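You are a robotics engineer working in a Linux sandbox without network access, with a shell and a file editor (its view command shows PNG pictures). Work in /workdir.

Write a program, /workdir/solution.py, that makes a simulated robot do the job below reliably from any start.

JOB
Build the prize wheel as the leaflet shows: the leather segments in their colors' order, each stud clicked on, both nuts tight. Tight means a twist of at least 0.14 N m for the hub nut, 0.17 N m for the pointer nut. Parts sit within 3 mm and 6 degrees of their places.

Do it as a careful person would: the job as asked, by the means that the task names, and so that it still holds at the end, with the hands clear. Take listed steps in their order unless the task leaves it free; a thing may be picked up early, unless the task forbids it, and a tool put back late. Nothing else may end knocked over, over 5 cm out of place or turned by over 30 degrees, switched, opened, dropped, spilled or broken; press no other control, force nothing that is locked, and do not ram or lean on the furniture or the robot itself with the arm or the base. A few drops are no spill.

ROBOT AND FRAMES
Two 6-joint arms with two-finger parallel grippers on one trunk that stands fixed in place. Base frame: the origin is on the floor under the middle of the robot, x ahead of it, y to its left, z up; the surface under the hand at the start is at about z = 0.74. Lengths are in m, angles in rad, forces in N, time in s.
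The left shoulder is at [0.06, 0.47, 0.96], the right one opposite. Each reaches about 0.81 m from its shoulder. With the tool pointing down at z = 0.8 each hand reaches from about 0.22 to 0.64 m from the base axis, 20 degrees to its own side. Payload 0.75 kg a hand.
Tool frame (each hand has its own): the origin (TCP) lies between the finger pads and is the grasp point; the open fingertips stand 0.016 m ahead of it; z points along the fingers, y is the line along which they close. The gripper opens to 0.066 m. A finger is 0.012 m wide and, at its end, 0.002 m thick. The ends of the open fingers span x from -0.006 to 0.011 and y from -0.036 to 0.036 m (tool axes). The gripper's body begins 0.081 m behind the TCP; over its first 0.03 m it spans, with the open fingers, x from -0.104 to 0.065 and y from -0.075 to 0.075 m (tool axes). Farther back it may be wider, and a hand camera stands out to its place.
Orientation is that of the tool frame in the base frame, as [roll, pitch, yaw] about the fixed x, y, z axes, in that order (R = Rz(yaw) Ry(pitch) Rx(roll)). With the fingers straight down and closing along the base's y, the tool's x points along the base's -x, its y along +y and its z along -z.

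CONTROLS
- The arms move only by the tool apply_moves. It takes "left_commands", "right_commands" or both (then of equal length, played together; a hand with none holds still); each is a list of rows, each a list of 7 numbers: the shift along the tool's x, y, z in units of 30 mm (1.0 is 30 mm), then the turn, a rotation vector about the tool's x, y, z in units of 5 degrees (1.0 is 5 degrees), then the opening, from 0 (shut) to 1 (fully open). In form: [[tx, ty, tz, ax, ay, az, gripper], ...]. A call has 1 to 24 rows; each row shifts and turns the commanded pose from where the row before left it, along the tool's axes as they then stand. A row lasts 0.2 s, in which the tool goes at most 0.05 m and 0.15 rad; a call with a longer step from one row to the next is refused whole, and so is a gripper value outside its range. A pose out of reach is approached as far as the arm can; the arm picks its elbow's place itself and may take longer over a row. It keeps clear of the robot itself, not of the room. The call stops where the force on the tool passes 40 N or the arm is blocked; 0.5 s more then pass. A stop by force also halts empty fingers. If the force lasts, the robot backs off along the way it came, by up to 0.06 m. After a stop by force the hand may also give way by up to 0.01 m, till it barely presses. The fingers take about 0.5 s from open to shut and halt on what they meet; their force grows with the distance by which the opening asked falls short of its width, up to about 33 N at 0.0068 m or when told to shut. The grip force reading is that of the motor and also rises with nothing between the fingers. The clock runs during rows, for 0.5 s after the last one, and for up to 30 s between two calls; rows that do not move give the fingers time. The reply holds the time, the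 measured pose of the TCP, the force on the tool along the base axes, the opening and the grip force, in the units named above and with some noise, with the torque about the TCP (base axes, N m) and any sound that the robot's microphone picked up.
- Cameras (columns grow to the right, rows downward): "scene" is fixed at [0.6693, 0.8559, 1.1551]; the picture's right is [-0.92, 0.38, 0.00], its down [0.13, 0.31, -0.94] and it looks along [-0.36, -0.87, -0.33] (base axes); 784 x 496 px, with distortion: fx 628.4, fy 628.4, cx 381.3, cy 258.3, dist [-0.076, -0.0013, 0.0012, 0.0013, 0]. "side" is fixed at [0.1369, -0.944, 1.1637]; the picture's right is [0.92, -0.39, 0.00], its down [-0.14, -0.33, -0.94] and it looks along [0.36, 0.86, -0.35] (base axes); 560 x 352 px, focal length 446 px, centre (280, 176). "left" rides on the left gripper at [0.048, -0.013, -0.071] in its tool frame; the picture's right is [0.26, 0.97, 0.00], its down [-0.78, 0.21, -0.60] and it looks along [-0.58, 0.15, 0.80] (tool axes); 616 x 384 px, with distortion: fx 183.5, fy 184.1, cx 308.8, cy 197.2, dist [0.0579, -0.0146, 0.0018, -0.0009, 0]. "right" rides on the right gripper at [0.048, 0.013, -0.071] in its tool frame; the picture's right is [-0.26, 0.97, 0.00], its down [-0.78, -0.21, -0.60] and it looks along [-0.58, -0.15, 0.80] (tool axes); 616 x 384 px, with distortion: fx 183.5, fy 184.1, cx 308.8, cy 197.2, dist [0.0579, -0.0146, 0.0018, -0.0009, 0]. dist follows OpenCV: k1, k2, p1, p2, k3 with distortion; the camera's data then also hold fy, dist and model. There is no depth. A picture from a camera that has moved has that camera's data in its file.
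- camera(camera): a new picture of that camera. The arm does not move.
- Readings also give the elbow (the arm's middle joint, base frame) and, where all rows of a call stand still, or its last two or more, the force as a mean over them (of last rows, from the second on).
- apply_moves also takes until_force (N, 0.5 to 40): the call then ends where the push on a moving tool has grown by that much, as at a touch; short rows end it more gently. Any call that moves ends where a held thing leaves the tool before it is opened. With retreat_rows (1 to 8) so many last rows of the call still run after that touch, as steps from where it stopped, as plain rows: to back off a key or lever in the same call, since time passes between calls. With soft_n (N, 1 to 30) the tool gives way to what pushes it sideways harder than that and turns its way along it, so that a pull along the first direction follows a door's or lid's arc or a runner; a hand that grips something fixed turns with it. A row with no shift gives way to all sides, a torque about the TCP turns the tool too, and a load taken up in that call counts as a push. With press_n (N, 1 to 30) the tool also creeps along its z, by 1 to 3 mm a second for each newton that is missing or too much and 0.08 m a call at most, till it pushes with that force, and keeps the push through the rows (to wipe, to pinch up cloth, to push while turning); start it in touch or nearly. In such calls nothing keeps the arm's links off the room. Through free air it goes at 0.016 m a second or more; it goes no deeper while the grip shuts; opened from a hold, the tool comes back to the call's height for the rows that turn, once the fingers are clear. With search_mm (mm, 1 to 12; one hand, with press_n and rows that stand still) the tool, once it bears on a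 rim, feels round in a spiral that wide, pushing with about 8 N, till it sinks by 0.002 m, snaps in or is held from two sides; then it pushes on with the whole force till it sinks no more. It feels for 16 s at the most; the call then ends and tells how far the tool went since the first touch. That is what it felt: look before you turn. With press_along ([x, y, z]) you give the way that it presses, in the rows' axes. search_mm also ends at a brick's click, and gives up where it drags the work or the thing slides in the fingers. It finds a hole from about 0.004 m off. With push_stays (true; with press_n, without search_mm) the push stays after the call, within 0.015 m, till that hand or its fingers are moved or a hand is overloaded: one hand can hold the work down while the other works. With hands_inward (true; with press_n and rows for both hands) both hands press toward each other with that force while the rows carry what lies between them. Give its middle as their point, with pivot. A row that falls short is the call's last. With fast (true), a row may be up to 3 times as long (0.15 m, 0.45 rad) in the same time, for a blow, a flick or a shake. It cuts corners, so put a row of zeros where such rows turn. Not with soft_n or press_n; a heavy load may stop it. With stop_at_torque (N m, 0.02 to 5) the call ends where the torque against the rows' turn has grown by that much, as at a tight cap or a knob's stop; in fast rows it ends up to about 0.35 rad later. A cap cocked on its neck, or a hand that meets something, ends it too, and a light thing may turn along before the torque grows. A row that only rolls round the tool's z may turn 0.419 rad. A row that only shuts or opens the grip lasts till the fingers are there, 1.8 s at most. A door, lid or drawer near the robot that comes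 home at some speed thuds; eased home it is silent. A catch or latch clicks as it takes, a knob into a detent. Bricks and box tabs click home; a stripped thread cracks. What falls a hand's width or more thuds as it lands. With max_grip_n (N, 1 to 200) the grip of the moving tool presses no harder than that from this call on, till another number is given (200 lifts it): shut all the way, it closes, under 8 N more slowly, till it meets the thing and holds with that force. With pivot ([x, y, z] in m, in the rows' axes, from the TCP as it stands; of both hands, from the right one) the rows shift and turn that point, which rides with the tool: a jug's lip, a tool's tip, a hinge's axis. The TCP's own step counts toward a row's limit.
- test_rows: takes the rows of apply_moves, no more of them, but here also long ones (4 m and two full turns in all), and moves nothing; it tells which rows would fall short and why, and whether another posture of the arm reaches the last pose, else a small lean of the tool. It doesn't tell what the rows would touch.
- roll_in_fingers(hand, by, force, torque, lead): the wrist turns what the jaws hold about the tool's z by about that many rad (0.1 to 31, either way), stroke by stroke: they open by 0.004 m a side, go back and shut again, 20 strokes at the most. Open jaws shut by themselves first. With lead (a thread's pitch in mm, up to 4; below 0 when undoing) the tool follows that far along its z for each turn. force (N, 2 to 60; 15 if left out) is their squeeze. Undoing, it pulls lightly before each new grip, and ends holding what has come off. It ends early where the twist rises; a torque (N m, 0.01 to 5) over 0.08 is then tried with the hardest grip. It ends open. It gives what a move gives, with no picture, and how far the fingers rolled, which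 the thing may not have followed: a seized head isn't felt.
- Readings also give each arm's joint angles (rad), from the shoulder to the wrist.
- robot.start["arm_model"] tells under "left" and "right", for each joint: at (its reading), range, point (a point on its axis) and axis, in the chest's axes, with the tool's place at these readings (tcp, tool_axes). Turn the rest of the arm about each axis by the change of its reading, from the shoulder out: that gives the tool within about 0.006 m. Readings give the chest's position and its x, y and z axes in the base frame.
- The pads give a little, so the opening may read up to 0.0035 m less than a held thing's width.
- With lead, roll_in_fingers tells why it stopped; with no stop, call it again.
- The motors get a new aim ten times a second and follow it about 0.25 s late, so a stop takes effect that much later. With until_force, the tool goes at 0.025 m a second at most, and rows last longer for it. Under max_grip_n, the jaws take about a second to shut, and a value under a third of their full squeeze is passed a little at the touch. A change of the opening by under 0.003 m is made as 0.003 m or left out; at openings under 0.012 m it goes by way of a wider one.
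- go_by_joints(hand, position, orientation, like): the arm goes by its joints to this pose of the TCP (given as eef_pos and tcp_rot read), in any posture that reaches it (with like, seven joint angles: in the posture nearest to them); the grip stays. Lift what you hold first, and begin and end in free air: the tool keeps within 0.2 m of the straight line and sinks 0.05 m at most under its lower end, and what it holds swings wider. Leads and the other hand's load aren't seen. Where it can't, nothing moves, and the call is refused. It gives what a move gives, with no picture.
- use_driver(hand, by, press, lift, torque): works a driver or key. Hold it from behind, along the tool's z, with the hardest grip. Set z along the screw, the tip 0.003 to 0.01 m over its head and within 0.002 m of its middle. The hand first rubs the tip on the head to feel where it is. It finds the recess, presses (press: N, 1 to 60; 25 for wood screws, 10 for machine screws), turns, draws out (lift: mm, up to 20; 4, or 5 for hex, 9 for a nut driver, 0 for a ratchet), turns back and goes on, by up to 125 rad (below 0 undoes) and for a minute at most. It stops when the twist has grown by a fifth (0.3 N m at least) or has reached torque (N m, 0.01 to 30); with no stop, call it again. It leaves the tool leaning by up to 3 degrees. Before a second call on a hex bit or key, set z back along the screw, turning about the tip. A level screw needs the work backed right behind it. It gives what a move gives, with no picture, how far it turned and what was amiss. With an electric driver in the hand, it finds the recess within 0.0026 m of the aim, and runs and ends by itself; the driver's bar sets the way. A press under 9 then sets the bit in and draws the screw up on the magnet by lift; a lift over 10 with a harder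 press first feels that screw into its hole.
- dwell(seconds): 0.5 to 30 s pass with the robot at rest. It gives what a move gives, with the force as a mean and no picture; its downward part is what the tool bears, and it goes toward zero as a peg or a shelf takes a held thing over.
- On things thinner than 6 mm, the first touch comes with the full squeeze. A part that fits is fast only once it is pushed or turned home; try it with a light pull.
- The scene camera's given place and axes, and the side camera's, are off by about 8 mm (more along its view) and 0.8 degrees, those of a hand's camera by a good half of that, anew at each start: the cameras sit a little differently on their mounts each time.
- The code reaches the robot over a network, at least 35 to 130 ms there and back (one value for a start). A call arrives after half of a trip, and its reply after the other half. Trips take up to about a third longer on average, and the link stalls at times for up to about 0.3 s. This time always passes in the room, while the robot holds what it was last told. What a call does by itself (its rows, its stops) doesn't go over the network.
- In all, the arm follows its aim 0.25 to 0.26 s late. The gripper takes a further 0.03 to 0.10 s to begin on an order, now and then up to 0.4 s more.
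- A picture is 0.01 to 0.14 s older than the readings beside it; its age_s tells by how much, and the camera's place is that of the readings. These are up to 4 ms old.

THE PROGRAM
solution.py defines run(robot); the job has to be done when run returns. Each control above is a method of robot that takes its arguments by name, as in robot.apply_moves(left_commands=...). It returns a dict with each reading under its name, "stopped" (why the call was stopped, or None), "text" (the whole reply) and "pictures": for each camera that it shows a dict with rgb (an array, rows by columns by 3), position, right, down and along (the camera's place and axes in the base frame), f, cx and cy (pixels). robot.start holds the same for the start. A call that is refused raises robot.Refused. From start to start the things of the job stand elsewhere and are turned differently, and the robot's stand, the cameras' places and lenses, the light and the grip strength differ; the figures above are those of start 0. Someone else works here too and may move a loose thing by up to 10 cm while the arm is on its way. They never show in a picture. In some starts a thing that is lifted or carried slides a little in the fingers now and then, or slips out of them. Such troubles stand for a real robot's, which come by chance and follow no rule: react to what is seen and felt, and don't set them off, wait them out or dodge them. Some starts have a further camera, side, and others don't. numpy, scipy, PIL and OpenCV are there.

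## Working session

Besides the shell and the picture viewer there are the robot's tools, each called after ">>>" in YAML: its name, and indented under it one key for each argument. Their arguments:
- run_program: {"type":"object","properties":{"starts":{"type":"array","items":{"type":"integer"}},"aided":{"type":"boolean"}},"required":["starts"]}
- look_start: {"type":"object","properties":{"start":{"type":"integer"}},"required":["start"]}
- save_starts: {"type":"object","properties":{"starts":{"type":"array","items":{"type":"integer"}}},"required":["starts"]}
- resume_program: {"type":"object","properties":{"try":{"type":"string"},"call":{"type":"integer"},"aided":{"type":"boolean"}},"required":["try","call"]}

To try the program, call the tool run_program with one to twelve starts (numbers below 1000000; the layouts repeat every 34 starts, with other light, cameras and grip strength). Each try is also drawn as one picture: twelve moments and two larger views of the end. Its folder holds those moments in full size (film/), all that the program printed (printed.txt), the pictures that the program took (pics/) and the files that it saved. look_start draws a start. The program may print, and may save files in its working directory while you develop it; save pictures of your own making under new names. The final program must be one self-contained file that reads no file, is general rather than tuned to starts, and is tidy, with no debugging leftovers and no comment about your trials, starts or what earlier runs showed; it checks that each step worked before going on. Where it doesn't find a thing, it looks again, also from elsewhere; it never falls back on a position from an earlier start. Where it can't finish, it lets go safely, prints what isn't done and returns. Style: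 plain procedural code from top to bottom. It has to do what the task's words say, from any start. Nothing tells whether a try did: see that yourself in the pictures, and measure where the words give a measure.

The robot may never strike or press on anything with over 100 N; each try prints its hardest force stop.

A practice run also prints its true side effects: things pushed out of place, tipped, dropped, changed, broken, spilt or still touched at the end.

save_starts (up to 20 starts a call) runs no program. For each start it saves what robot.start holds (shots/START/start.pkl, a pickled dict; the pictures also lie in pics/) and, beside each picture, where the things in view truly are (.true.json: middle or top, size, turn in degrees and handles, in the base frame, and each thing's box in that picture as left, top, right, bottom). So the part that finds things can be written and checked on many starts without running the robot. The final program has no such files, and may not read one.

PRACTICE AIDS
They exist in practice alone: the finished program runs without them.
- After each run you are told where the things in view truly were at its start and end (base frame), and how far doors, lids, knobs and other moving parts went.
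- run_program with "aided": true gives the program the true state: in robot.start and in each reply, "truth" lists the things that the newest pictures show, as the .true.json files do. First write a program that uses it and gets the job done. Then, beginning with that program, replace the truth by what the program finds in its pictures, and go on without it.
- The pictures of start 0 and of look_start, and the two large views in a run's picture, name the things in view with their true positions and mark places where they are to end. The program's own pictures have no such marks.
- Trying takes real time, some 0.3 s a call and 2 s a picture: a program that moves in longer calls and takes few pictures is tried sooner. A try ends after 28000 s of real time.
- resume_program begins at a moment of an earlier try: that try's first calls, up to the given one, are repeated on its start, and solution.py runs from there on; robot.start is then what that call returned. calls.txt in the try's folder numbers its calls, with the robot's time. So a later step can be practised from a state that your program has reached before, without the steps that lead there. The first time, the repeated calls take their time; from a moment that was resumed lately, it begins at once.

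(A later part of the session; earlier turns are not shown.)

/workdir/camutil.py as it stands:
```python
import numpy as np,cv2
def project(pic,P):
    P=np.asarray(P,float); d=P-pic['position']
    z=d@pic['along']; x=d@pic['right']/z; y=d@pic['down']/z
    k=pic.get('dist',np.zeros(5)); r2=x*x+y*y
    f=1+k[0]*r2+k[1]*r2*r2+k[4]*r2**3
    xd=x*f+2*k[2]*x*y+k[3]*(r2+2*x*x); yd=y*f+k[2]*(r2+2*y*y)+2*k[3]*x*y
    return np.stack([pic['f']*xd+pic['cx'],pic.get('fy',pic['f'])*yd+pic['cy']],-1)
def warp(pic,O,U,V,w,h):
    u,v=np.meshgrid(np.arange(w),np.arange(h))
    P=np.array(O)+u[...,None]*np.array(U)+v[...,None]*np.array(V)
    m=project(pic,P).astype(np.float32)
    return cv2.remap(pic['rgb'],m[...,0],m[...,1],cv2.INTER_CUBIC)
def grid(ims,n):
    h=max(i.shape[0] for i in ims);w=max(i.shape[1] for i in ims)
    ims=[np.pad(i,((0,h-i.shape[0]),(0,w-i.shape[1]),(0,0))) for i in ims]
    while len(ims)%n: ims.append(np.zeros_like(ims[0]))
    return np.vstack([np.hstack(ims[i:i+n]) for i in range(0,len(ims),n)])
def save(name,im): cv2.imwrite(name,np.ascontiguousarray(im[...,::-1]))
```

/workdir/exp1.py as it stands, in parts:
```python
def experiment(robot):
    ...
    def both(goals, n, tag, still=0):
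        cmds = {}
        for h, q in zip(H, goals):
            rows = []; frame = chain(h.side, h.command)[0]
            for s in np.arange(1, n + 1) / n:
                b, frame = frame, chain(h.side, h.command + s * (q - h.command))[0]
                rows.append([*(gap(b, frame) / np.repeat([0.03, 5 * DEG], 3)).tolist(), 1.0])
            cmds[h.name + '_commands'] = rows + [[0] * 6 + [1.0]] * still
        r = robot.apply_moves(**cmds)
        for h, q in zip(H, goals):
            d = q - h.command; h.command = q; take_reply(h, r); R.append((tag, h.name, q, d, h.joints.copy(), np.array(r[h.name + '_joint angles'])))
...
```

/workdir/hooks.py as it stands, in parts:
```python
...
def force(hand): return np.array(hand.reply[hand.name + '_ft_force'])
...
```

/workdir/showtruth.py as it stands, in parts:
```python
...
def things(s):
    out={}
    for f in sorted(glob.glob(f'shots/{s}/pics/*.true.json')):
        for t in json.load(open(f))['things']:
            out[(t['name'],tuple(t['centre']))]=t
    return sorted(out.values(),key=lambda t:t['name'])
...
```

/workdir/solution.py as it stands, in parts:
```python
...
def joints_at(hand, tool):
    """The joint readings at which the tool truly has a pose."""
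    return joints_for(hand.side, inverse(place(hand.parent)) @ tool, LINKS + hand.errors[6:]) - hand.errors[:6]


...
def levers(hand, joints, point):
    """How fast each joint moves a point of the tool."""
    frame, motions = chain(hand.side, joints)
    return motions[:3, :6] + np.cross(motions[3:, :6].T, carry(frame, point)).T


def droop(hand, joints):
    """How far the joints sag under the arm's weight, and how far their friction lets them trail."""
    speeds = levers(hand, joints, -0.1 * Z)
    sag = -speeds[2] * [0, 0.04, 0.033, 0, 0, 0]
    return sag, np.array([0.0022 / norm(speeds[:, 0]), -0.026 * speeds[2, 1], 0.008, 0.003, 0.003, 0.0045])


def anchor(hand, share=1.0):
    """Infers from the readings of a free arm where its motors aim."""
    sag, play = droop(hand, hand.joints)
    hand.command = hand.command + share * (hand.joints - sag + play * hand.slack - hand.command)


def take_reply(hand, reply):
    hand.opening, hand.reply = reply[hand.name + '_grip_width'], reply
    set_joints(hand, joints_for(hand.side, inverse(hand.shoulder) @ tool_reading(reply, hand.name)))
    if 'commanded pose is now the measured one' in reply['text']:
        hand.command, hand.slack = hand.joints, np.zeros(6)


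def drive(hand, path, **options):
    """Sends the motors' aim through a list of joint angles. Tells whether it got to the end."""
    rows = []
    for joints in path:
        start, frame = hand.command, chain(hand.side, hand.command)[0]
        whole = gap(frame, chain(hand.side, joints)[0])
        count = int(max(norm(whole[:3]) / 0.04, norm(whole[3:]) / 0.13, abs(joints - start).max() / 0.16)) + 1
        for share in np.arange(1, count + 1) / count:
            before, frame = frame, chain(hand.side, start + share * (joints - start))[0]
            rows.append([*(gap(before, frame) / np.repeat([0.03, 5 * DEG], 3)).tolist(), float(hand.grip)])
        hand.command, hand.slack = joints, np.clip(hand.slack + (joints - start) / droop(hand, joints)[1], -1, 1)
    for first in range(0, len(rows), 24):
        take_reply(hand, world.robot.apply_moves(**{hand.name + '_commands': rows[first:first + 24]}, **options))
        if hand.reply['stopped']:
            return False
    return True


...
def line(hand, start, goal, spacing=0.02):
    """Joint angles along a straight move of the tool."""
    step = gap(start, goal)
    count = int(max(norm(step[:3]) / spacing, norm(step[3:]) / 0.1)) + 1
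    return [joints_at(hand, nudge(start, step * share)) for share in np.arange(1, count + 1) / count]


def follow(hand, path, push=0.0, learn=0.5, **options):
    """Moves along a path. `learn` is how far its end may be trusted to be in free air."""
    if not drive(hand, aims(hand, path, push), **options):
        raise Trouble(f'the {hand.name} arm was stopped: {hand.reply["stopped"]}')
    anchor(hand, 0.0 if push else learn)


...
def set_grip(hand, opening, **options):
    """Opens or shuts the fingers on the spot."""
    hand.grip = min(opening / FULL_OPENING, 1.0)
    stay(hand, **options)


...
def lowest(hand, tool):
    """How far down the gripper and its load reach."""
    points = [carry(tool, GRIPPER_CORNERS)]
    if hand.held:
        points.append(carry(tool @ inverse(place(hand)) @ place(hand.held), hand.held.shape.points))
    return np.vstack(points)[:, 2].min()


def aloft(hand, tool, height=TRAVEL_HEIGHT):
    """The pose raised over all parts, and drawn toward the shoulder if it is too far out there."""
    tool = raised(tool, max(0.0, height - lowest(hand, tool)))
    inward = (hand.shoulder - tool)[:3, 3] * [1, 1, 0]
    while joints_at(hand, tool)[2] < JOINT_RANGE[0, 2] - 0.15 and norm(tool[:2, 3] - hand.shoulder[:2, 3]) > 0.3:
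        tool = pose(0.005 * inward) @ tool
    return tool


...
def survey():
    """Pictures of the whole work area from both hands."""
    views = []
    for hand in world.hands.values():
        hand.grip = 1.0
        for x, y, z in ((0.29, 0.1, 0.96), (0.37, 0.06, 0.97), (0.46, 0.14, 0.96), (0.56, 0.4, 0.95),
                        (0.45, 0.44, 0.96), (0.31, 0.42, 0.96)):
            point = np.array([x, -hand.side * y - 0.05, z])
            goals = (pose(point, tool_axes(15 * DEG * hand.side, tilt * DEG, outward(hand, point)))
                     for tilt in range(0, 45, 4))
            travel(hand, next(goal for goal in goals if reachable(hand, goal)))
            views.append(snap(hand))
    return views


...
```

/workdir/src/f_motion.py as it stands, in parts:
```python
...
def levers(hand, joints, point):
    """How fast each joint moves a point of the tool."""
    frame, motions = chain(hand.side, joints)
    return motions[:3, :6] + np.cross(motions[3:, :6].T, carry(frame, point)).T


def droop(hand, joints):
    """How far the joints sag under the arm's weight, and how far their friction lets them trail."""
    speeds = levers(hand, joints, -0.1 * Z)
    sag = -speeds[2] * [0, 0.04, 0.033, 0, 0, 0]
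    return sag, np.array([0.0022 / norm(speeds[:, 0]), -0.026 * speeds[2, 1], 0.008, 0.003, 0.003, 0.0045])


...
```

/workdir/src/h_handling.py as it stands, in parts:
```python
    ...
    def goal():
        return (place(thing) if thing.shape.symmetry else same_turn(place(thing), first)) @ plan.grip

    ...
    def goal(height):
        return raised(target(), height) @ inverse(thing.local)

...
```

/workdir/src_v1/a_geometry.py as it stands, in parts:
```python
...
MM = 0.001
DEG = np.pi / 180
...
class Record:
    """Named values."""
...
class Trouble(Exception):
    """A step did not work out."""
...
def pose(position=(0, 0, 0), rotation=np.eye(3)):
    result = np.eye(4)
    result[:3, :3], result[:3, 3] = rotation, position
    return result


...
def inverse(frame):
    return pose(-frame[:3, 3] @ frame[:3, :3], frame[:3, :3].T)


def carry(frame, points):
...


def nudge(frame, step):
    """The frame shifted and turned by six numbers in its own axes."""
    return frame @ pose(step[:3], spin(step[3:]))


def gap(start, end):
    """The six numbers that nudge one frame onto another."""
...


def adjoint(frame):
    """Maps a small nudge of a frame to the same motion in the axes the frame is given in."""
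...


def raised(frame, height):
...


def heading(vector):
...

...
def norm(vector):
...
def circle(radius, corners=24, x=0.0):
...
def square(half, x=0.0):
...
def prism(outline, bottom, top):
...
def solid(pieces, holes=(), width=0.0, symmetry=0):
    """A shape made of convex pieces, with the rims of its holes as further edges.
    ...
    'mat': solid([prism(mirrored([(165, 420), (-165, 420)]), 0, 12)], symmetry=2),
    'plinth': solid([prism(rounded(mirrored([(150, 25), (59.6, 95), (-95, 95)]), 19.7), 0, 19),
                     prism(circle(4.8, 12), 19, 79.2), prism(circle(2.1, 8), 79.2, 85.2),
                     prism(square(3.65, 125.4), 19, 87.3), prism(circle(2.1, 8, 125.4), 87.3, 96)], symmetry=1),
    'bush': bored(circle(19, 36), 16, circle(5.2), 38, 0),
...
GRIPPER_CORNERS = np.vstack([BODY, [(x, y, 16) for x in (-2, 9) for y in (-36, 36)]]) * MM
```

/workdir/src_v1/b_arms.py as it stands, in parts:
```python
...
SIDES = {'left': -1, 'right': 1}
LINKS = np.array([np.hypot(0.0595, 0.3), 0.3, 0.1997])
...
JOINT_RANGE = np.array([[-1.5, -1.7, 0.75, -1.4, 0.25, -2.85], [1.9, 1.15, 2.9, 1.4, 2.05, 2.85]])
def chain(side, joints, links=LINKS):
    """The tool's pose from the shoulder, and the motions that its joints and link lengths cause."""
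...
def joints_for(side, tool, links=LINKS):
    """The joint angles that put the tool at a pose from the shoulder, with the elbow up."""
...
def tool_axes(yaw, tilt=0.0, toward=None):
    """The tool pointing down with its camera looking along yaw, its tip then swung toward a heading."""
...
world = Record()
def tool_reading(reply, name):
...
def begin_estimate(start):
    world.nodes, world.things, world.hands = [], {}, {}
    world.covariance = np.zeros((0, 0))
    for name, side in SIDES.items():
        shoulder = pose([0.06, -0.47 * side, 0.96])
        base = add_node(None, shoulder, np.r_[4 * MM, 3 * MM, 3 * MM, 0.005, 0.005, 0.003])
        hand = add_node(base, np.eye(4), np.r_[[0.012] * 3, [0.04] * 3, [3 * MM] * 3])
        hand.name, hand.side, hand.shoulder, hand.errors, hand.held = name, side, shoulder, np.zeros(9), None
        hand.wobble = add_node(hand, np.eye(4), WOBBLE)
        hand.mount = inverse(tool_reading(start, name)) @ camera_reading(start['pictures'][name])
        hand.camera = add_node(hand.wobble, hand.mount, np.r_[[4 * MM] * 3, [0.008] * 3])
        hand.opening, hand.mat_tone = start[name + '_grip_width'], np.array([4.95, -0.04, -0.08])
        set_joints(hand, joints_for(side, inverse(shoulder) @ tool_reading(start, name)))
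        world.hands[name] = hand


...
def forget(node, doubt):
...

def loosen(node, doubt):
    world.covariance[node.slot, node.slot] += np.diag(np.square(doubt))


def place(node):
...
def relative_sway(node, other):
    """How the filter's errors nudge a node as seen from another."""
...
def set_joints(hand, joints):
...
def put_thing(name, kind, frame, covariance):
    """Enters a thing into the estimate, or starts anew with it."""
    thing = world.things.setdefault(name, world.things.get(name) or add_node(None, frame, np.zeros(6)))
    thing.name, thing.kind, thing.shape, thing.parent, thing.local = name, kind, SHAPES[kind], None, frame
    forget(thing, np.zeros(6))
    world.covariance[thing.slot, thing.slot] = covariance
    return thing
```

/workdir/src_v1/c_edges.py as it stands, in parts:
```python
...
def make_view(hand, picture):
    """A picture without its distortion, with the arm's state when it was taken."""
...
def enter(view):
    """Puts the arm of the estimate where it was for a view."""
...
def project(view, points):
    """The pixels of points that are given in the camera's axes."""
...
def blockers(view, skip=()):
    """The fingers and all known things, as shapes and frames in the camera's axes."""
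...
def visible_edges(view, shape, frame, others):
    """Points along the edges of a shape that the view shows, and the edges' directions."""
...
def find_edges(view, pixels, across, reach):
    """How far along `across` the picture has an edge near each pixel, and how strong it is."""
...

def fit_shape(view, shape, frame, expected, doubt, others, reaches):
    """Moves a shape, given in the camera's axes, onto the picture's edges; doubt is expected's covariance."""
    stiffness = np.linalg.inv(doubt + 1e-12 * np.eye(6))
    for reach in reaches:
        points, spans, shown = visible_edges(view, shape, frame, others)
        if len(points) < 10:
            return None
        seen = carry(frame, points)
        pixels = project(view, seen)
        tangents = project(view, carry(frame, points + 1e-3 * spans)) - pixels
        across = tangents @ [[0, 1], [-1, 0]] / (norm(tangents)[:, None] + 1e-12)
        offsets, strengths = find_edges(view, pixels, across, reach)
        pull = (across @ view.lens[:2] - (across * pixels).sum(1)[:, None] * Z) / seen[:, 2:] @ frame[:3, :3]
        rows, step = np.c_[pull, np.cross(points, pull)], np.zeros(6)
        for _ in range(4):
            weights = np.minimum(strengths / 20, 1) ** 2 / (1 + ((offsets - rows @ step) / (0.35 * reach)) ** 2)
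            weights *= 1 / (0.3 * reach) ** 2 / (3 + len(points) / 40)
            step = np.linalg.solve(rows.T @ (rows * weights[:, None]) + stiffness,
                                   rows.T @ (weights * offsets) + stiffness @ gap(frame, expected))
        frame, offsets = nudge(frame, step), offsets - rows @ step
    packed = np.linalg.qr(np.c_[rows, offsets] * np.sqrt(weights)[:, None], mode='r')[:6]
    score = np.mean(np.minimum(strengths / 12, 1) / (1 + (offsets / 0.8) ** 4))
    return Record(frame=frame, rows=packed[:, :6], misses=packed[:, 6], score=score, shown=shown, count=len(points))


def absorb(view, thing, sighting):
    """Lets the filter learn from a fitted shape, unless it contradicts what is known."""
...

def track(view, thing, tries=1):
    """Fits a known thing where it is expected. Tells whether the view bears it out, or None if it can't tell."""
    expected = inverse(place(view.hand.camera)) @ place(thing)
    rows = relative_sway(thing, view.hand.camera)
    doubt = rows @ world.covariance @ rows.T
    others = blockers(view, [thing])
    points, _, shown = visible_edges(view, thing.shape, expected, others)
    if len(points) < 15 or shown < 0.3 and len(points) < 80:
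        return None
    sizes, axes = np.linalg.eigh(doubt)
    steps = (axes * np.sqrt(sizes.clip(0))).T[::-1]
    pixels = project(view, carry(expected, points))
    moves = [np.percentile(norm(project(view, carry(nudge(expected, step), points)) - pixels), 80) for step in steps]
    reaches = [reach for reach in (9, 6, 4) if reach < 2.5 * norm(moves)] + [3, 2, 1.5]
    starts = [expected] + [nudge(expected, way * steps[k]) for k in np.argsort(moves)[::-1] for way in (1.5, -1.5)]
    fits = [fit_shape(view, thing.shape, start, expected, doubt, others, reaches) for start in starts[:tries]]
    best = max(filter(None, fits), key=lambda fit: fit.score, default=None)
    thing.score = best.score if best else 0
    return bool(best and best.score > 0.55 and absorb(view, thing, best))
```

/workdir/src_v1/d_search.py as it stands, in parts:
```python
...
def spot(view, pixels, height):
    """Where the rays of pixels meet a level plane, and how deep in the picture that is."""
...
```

View /workdir/v/a.png

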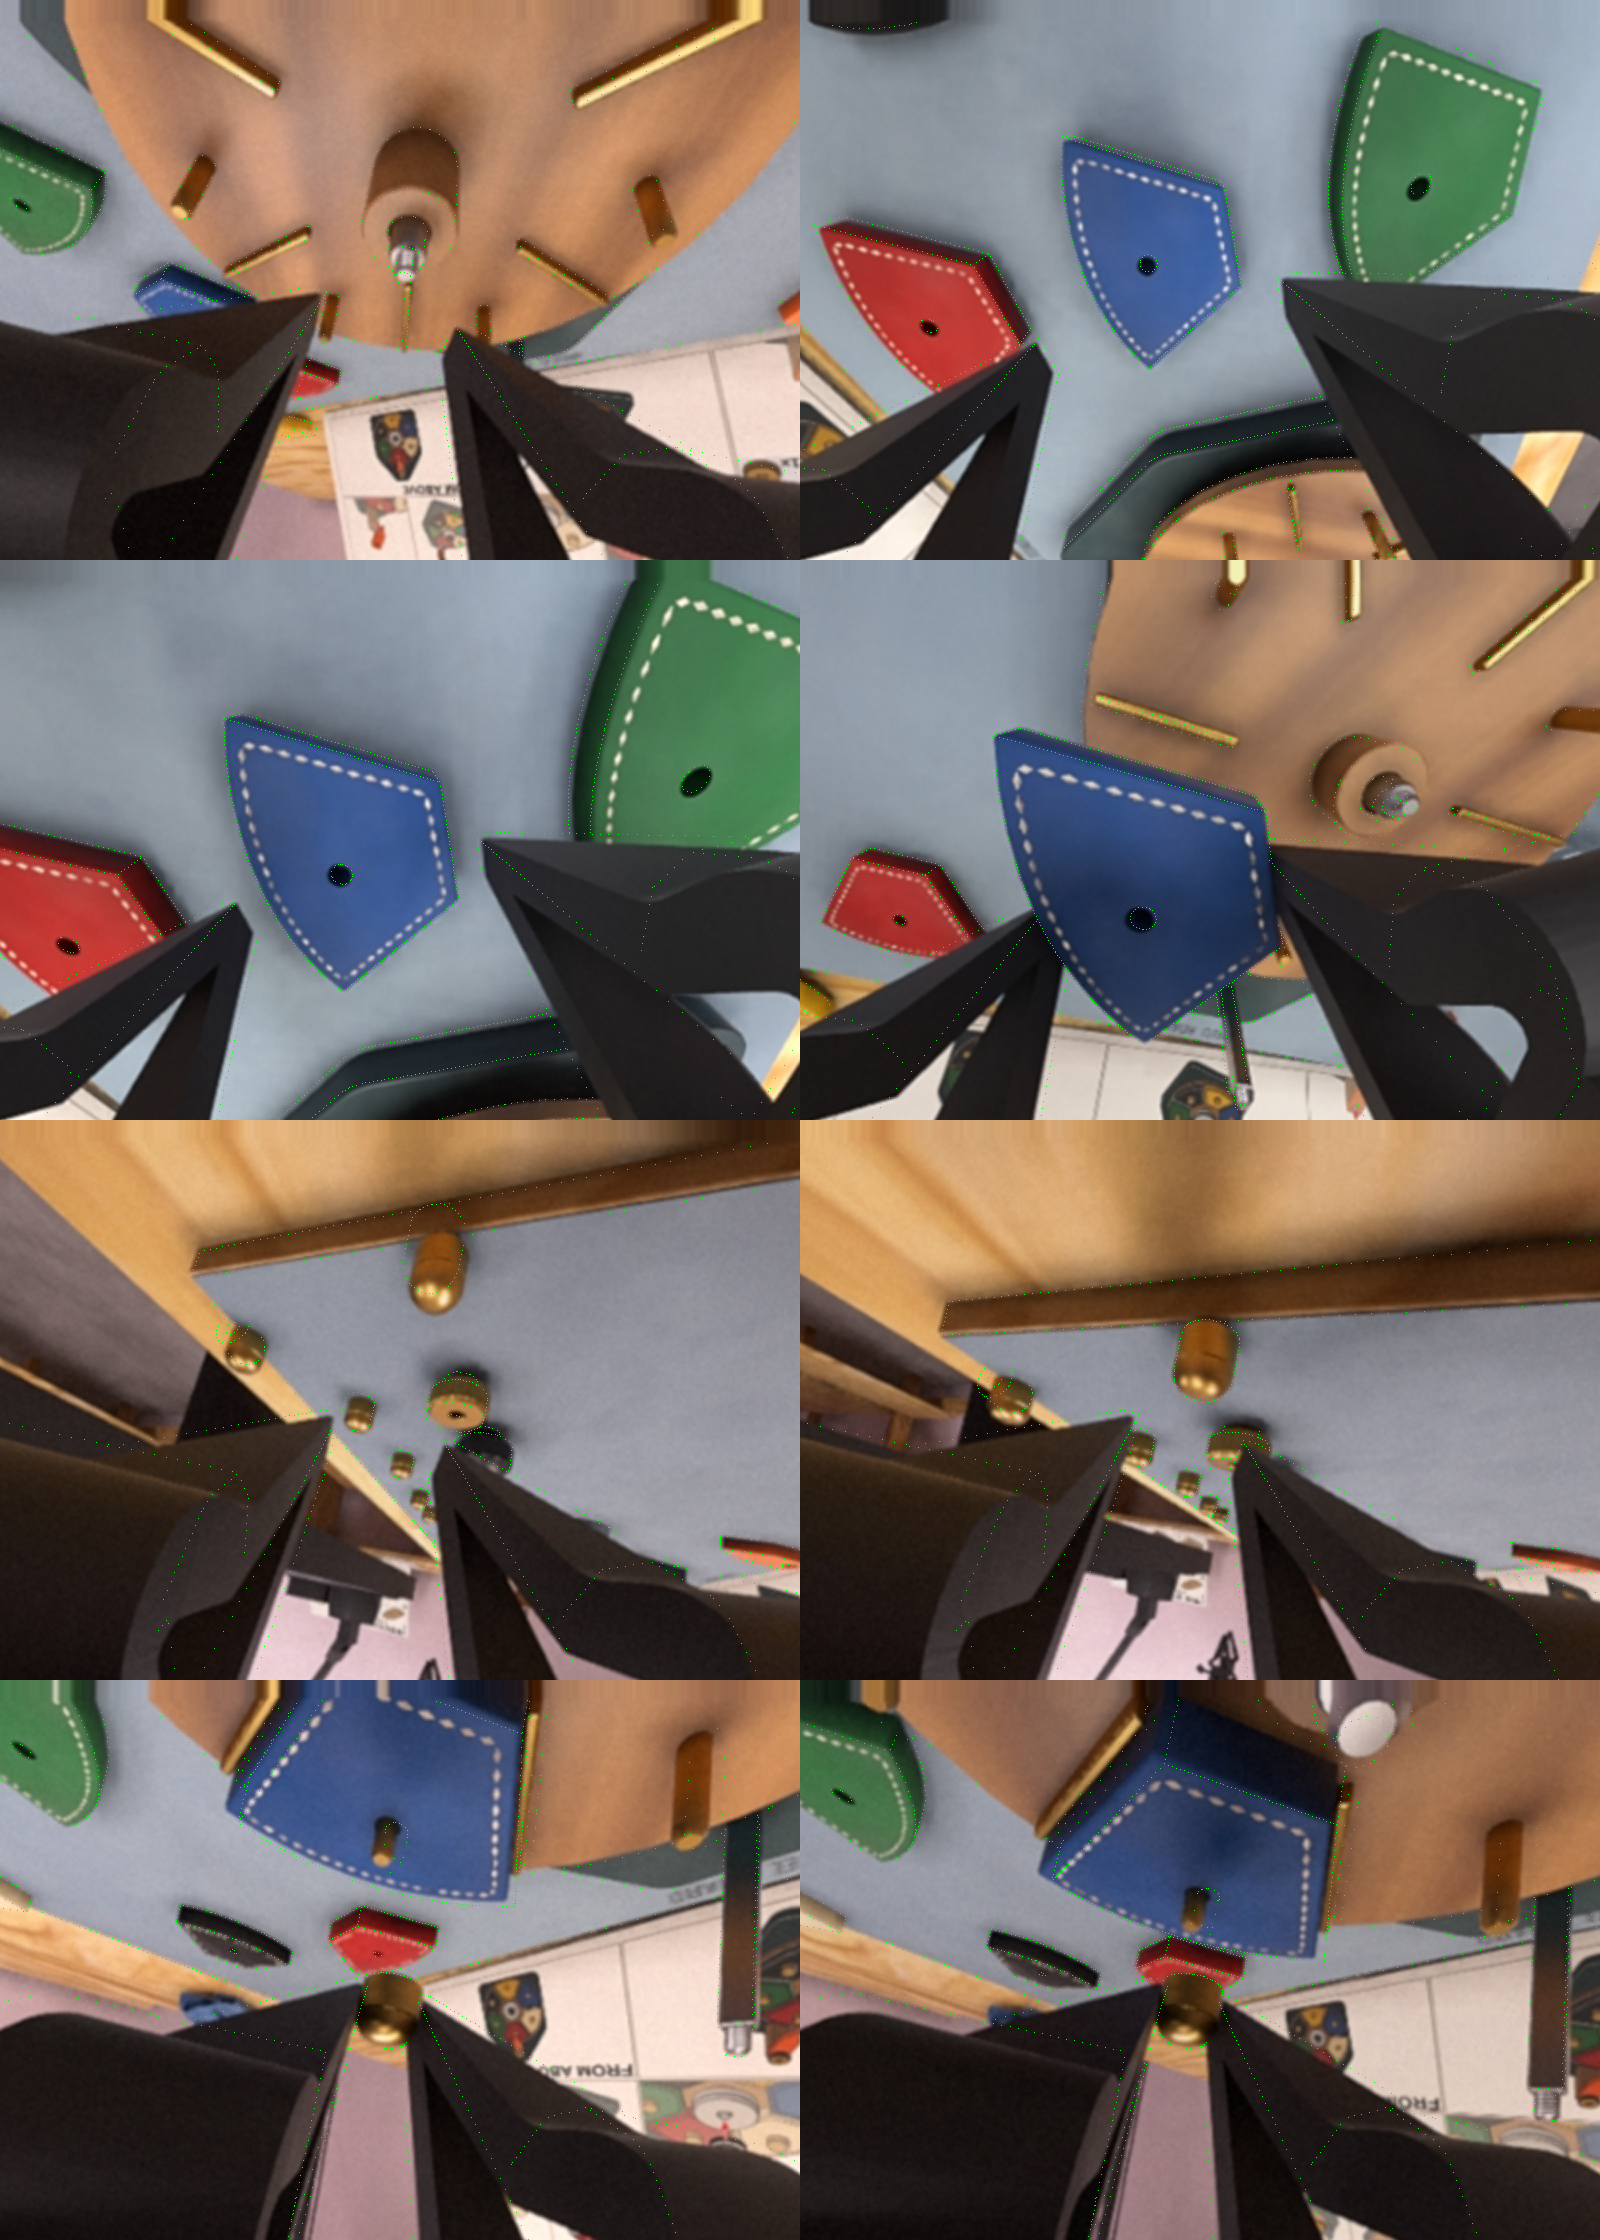

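```bash
cd /workdir; cat > t10.py <<'E'
from dev import *
R=[]
for run in sys.argv[1:]: R+=pickle.load(open(f'runs/{run}/drives.pkl','rb'))
A=[];B=[]
for c,name,w,held,before,path,q,slack in R:
    h=Record(side=SIDES[name]);F,M=chain(h.side,q);lv=levers(h,q,np.zeros(3))
    tau=-(lv.T@w[:3]+M[3:,:6].T@w[3:]);sag,play=droop(h,q)
    A.append(tau);B.append(path[-1]-q+sag)
A=np.array(A);B=np.array(B)
for j in range(6):
    k=np.polyfit(B[:,j],A[:,j],1);print(j+1,k.round(2),'corr %.2f'%np.corrcoef(A[:,j],B[:,j])[0,1],'K(rms) %.1f'%(A[:,j].std()/B[:,j].std()),'tau sd %.2f'%A[:,j].std(), 'def sd %.1f'%(B[:,j].std()*1e3))
E
python3 t10.py 020_start0
```

```text
1 [46.85  0.07] corr 0.47 K(rms) 99.5 tau sd 0.48 def sd 4.8
2 [111.37  -0.27] corr 0.73 K(rms) 152.7 tau sd 1.75 def sd 11.5
3 [92.17  0.46] corr 0.46 K(rms) 200.6 tau sd 1.93 def sd 9.6
4 [3.53 0.01] corr 0.12 K(rms) 28.3 tau sd 0.13 def sd 4.6
5 [-12.17   0.45] corr -0.06 K(rms) 202.4 tau sd 1.27 def sd 6.3
6 [2.74 0.01] corr 0.24 K(rms) 11.4 tau sd 0.07 def sd 6.3
```

```bash
cd /workdir; python3 - <<'E'
s=open('src/a_geometry.py').read()
s=s.replace("""19.7), 0, 19),
                     prism(circle(4.8, 12), 19, 79.2), prism(circle(2.1, 8), 79.2, 85.2),
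                     prism(square(3.65, 125.4), 19, 87.3), prism(circle(2.1, 8, 125.4), 87.3, 96)], symmetry=1),""",
"""19.7), 0, 19.4),
                     prism(circle(4.8, 12), 19.4, 79.2), prism(circle(2.6, 8), 79.2, 85.5),
                     prism(square(3.65, 125.4), 19.4, 87.3), prism(circle(2.6, 8, 125.4), 87.3, 96)], [], 9.6, 1),""")
open('src/a_geometry.py','w').write(s)

s=open('src/b_arms.py').read()
s=s.replace('''def loosen(node, doubt):
    world.covariance[node.slot, node.slot] += np.diag(np.square(doubt))
''','''def loosen(node, doubt, frame=None):
    """Allows for a node having moved by so much, in its own axes or in those of a frame."""
    axes = np.eye(len(doubt)) if frame is None else adjoint(inverse(place(node)) @ frame)
    world.covariance[node.slot, node.slot] += axes @ np.diag(np.square(doubt)) @ axes.T
''')
s=s.replace("""    forget(thing, np.zeros(6))
    world.covariance[thing.slot""","""    thing.score, thing.seen, thing.sure, thing.mounted = 0.0, None, True, False
    forget(thing, np.zeros(6))
    world.covariance[thing.slot""")
open('src/b_arms.py','w').write(s)

s=open('src/c_edges.py').read()
a=s.index("def fit_shape(");b=s.index("        for _ in range(4):\n            weights")
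s=s[:a]+'''def edge_rows(view, frame, points, spans):
    """The pixels of edge points, the directions across the edges, and how far nudges move them that way."""
    seen = carry(frame, points)
    pixels = project(view, seen)
    tangents = project(view, carry(frame, points + 1e-3 * spans)) - pixels
    across = tangents @ [[0, 1], [-1, 0]] / (norm(tangents)[:, None] + 1e-12)
    pull = (across @ view.lens[:2] - (across * pixels).sum(1)[:, None] * Z) / seen[:, 2:] @ frame[:3, :3]
    return pixels, across, np.c_[pull, np.cross(points, pull)]


def fit_shape(view, shape, frame, expected, doubt, others, reaches):
    """Moves a shape, given in the camera's axes, onto the picture's edges; doubt is expected's covariance."""
    stiffness = np.linalg.inv(doubt + 1e-12 * np.eye(6))
    for reach in reaches:
        points, spans, shown = visible_edges(view, shape, frame, others)
        if len(points) < 10:
            return None
        pixels, across, rows = edge_rows(view, frame, points, spans)
        offsets, strengths = find_edges(view, pixels, across, reach)
        step = np.zeros(6)
'''+s[b:]
a=s.index("def track(")
s=s[:a]+'''def track(view, thing):
    """Fits a known thing where it is expected. Tells whether the view bears it out, or None if it can't tell."""
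    riders = [other for other in world.things.values() if other.parent is thing and thing.kind == 'disc']
    shape = thing.shape
    if riders:
        shape = solid([hull.points / MM for hull in shape.hulls]
                      + [carry(rider.local, rider.shape.points) / MM for rider in riders])
    expected = inverse(place(view.hand.camera)) @ place(thing)
    rows = relative_sway(thing, view.hand.camera)
    doubt = rows @ world.covariance @ rows.T
    others = blockers(view, [thing] + riders)
    points, spans, shown = visible_edges(view, shape, expected, others)
    if len(points) < 15 or shown < 0.3 and len(points) < 80:
        return None
    sizes, axes = np.linalg.eigh(doubt)
    root = axes * np.sqrt(sizes.clip(0))
    effects = edge_rows(view, expected, points, spans)[2] @ root
    ways = np.linalg.svd(effects, full_matrices=False)[2]
    moves = np.percentile(abs(effects @ ways.T), 90, axis=0)
    reaches = [reach for reach in (9, 6, 4) if reach < 2.5 * norm(moves)] + [3, 2, 1.5]
    starts = [nudge(expected, root @ way * side * pixels / move) for pixels in (7, 14, 21, 28) for side in (1, -1)
              for way, move in zip(ways[:3], moves) if pixels < 2.2 * move]
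    best = None
    for start in [expected] + starts[:12]:
        fit = fit_shape(view, shape, start, expected, doubt, others, reaches)
        if fit and (best is None or fit.score > best.score):
            best = fit
        if best and best.score > 0.85:
            break
    thing.score = best.score if best else 0.0
    return bool(thing.score > 0.55 and absorb(view, thing, best))
'''
open('src/c_edges.py','w').write(s)
E
cat > src/f_motion.py <<'E'


# ---------------------------------------------------------------- moving an arm

FULL_OPENING = 0.066
TRAVEL_HEIGHT = 0.878
JOINT_STIFFNESS = np.array([43, 265, 227, 10.4, 37, 10.4])
PAD = np.array([3.5, 0, 11]) * MM


def begin_motion(robot):
    world.robot = robot
    for hand in world.hands.values():
        hand.slack, hand.grip, hand.reply = np.zeros(6), 1.0, robot.start
        hand.command = hand.joints - droop(hand, hand.joints)[0]


def joints_at(hand, tool):
    """The joint readings at which the tool truly has a pose."""
    return joints_for(hand.side, inverse(place(hand.parent)) @ tool, LINKS + hand.errors[6:]) - hand.errors[:6]


def tool_at(hand, joints):
    return place(hand.parent) @ chain(hand.side, joints + hand.errors[:6], LINKS + hand.errors[6:])[0]


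def reachable(hand, tool, stretch=0.0):
    joints = joints_at(hand, tool)
    return (joints > JOINT_RANGE[0] - stretch * (np.arange(6) == 2)).all() and (joints < JOINT_RANGE[1]).all()


def levers(hand, joints, point):
    """How fast each joint moves a point of the tool."""
    frame, motions = chain(hand.side, joints)
    return motions[:3, :6] + np.cross(motions[3:, :6].T, carry(frame, point)).T


def droop(hand, joints):
    """How far the joints sag under the arm's weight, and how far their friction lets them trail."""
    speeds = levers(hand, joints, -0.1 * Z)
    sag = -speeds[2] * [0, 0.04, 0.033, 0, 0, 0]
    return sag, np.array([0.0022 / norm(speeds[:, 0]), -0.026 * speeds[2, 1], 0.008, 0.003, 0.003, 0.0045])


def free_joints(hand):
    """Where the joints come to rest under their present aim if nothing touches the arm."""
    sag, play = droop(hand, hand.joints)
    return hand.command + sag - play * hand.slack


def anchor(hand, share=1.0):
    """Infers from the readings of a free arm where its motors aim."""
    hand.command = hand.command + share * (hand.joints - free_joints(hand))


def recall(hand):
    """Puts the arm of the estimate where the last readings have it."""
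    hand.opening = hand.reply[hand.name + '_grip_width']
    set_joints(hand, joints_for(hand.side, inverse(hand.shoulder) @ tool_reading(hand.reply, hand.name)))


def take_reply(hand, reply):
    hand.reply = reply
    recall(hand)
    if 'commanded pose is now the measured one' in reply['text']:
        hand.command, hand.slack = hand.joints, np.zeros(6)


def drive(hand, path, **options):
    """Sends the motors' aim through a list of joint angles."""
    rows, states = [], []
    for joints in path:
        start, frame = hand.command, chain(hand.side, hand.command)[0]
        whole = gap(frame, chain(hand.side, joints)[0])
        count = int(max(norm(whole[:3]) / 0.04, norm(whole[3:]) / 0.13, abs(joints - start).max() / 0.16)) + 1
        for share in np.arange(1, count + 1) / count:
            before, frame = frame, chain(hand.side, start + share * (joints - start))[0]
            rows.append([*(gap(before, frame) / np.repeat([0.03, 5 * DEG], 3)).tolist(), float(hand.grip)])
        hand.command, hand.slack = joints, np.clip(hand.slack + (joints - start) / droop(hand, joints)[1], -1, 1)
    for first in range(0, len(rows), 24):
        take_reply(hand, world.robot.apply_moves(**{hand.name + '_commands': rows[first:first + 24]}, **options))
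        if hand.reply['stopped']:
            anchor(hand, 'commanded pose is now the measured one' not in hand.reply['text'])
            raise Trouble(f'the {hand.name} arm was stopped: {hand.reply["stopped"]}')


def follow(hand, path, force=None, learn=0.5):
    """Moves the joints along a path in spite of sag and friction, bearing on what it touches with a force.

    learn is how far the end of the path may be trusted to lie in free air.
    """
    aims, before, slack = [], free_joints(hand), hand.slack
    for joints in path:
        sag, play = droop(hand, joints)
        if force is not None:
            joints = joints + force @ levers(hand, joints, PAD) / JOINT_STIFFNESS
        slack = np.where(abs(joints - before) > 5e-4, np.sign(joints - before), slack)
        aims.append(joints - sag + play * slack)
        before = joints
    drive(hand, aims)
    anchor(hand, learn if force is None else 0.0)


def line(hand, start, goal, spacing=0.02):
    """Joint angles along a straight move of the tool."""
    step = gap(start, goal)
    count = int(max(norm(step[:3]) / spacing, norm(step[3:]) / 0.1)) + 1
    return [joints_at(hand, nudge(start, step * share)) for share in np.arange(1, count + 1) / count]


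def glide(hand, goal, spacing=0.02, **options):
    follow(hand, line(hand, place(hand), goal, spacing), **options)


def settle(hand, goal, tolerance=1 * MM, tries=4):
    """Corrects a free arm until the pads are where the goal has them, above all sideways."""
    for _ in range(tries):
        miss = carry(goal, PAD) - carry(place(hand), PAD)
        if norm(gap(place(hand), goal)[3:]) > 1.2 * DEG:
            glide(hand, goal)
        elif norm(miss * [1, 1, 0.4]) > tolerance:
            pulls = levers(hand, hand.joints, PAD)[:, :3]
            step = np.linalg.solve(pulls.T @ pulls + 1e-3 * np.eye(3), pulls.T @ miss)
            follow(hand, [hand.joints + np.r_[step, 0, 0, 0]])


def relax(hand):
    """Takes all push out of the arm, which friction then holds where it is."""
    drive(hand, [hand.joints - droop(hand, hand.joints)[0]])
    hand.slack = np.zeros(6)


def set_grip(hand, opening):
    """Opens or shuts the fingers on the spot."""
    hand.grip = min(opening / FULL_OPENING, 1.0)
    take_reply(hand, world.robot.apply_moves(**{hand.name + '_commands': [[0] * 6 + [float(hand.grip)]]}))


def lowest(hand, tool):
    """How far down the gripper and its load reach."""
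    points = [carry(tool, GRIPPER_CORNERS)]
    if hand.held:
        points.append(carry(tool @ hand.held.local, hand.held.shape.points))
    return np.vstack(points)[:, 2].min()


def aloft(hand, tool):
    """The pose raised over all parts, and drawn toward the shoulder if it is too far out there."""
    tool = raised(tool, max(0.0, TRAVEL_HEIGHT - lowest(hand, tool)))
    inward = (hand.shoulder - tool)[:3, 3] * [1, 1, 0]
    while joints_at(hand, tool)[2] < JOINT_RANGE[0, 2] - 0.15 and norm(tool[:2, 3] - hand.shoulder[:2, 3]) > 0.3:
        tool = pose(0.005 * inward) @ tool
    return tool


def sweep(hand, goal):
    """Takes the tool up, over everything and down to a goal."""
    start, end = aloft(hand, place(hand)), aloft(hand, goal)
    path = line(hand, place(hand), start, 0.035)
    twists = joints_at(hand, start)[5], joints_at(hand, end)[5]
    wrists = [carry(frame, -LINKS[2] * Z) for frame in (start, end)]
    count = int(max(norm(wrists[1] - wrists[0]) / 0.07, abs(twists[1] - twists[0]) / 0.25, 2)) + 1
    for share in np.arange(1, count + 1) / count:
        axis = (1 - share) * start[:3, 2] + share * end[:3, 2]
        axes = tool_axes(0, np.arctan2(norm(axis[:2]), -axis[2]), heading(axis))
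        joints = joints_at(hand, pose((1 - share) * wrists[0] + share * wrists[1] + LINKS[2] * axes[:, 2], axes))
        joints[5] = (1 - share) * twists[0] + share * twists[1]
        path.append(joints_at(hand, aloft(hand, tool_at(hand, joints))))
    follow(hand, path + path[-1:] + line(hand, end, goal, 0.03), learn=1.0)


def park(hand):
    rest = pose([0.28, -0.5 * hand.side, 0.98], tool_axes(0))
    if norm((place(hand) - rest)[:3, 3]) > 0.05:
        sweep(hand, rest)


def travel(hand, goal):
    """Takes the tool to a goal, with the other arm out of the way."""
    for other in world.hands.values():
        if other is not hand:
            park(other)
    sweep(hand, goal)


def snap(hand):
    view = make_view(hand, world.robot.camera(camera=hand.name)['pictures'][hand.name])
    enter(view)
    return view


def outward(hand, point):
    return heading(np.asarray(point) - hand.shoulder[:3, 3])


def span(hand, points):
    """The level distance of points from a hand's shoulder."""
    return norm(np.asarray(points)[..., :2] - hand.shoulder[:2, 3])


def nearest_hand(point):
    return min(world.hands.values(), key=lambda hand: span(hand, point))


def survey():
    """Pictures of the whole work area from both hands."""
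    views = []
    for hand in world.hands.values():
        hand.grip = 1.0
        for x, y, z in ((0.29, 0.1, 0.96), (0.37, 0.06, 0.97), (0.46, 0.14, 0.96), (0.56, 0.4, 0.95),
                        (0.45, 0.44, 0.96), (0.31, 0.42, 0.96)):
            point = np.array([x, -hand.side * y - 0.05, z])
            goals = (pose(point, tool_axes(15 * DEG * hand.side, tilt * DEG, outward(hand, point)))
                     for tilt in range(0, 45, 4))
            travel(hand, next(goal for goal in goals if reachable(hand, goal)))
            views.append(snap(hand))
    return views
E
sed -i 's/    rows, states = \[\], \[\]/    rows = []/' src/f_motion.py
```

```text
(no output)
```

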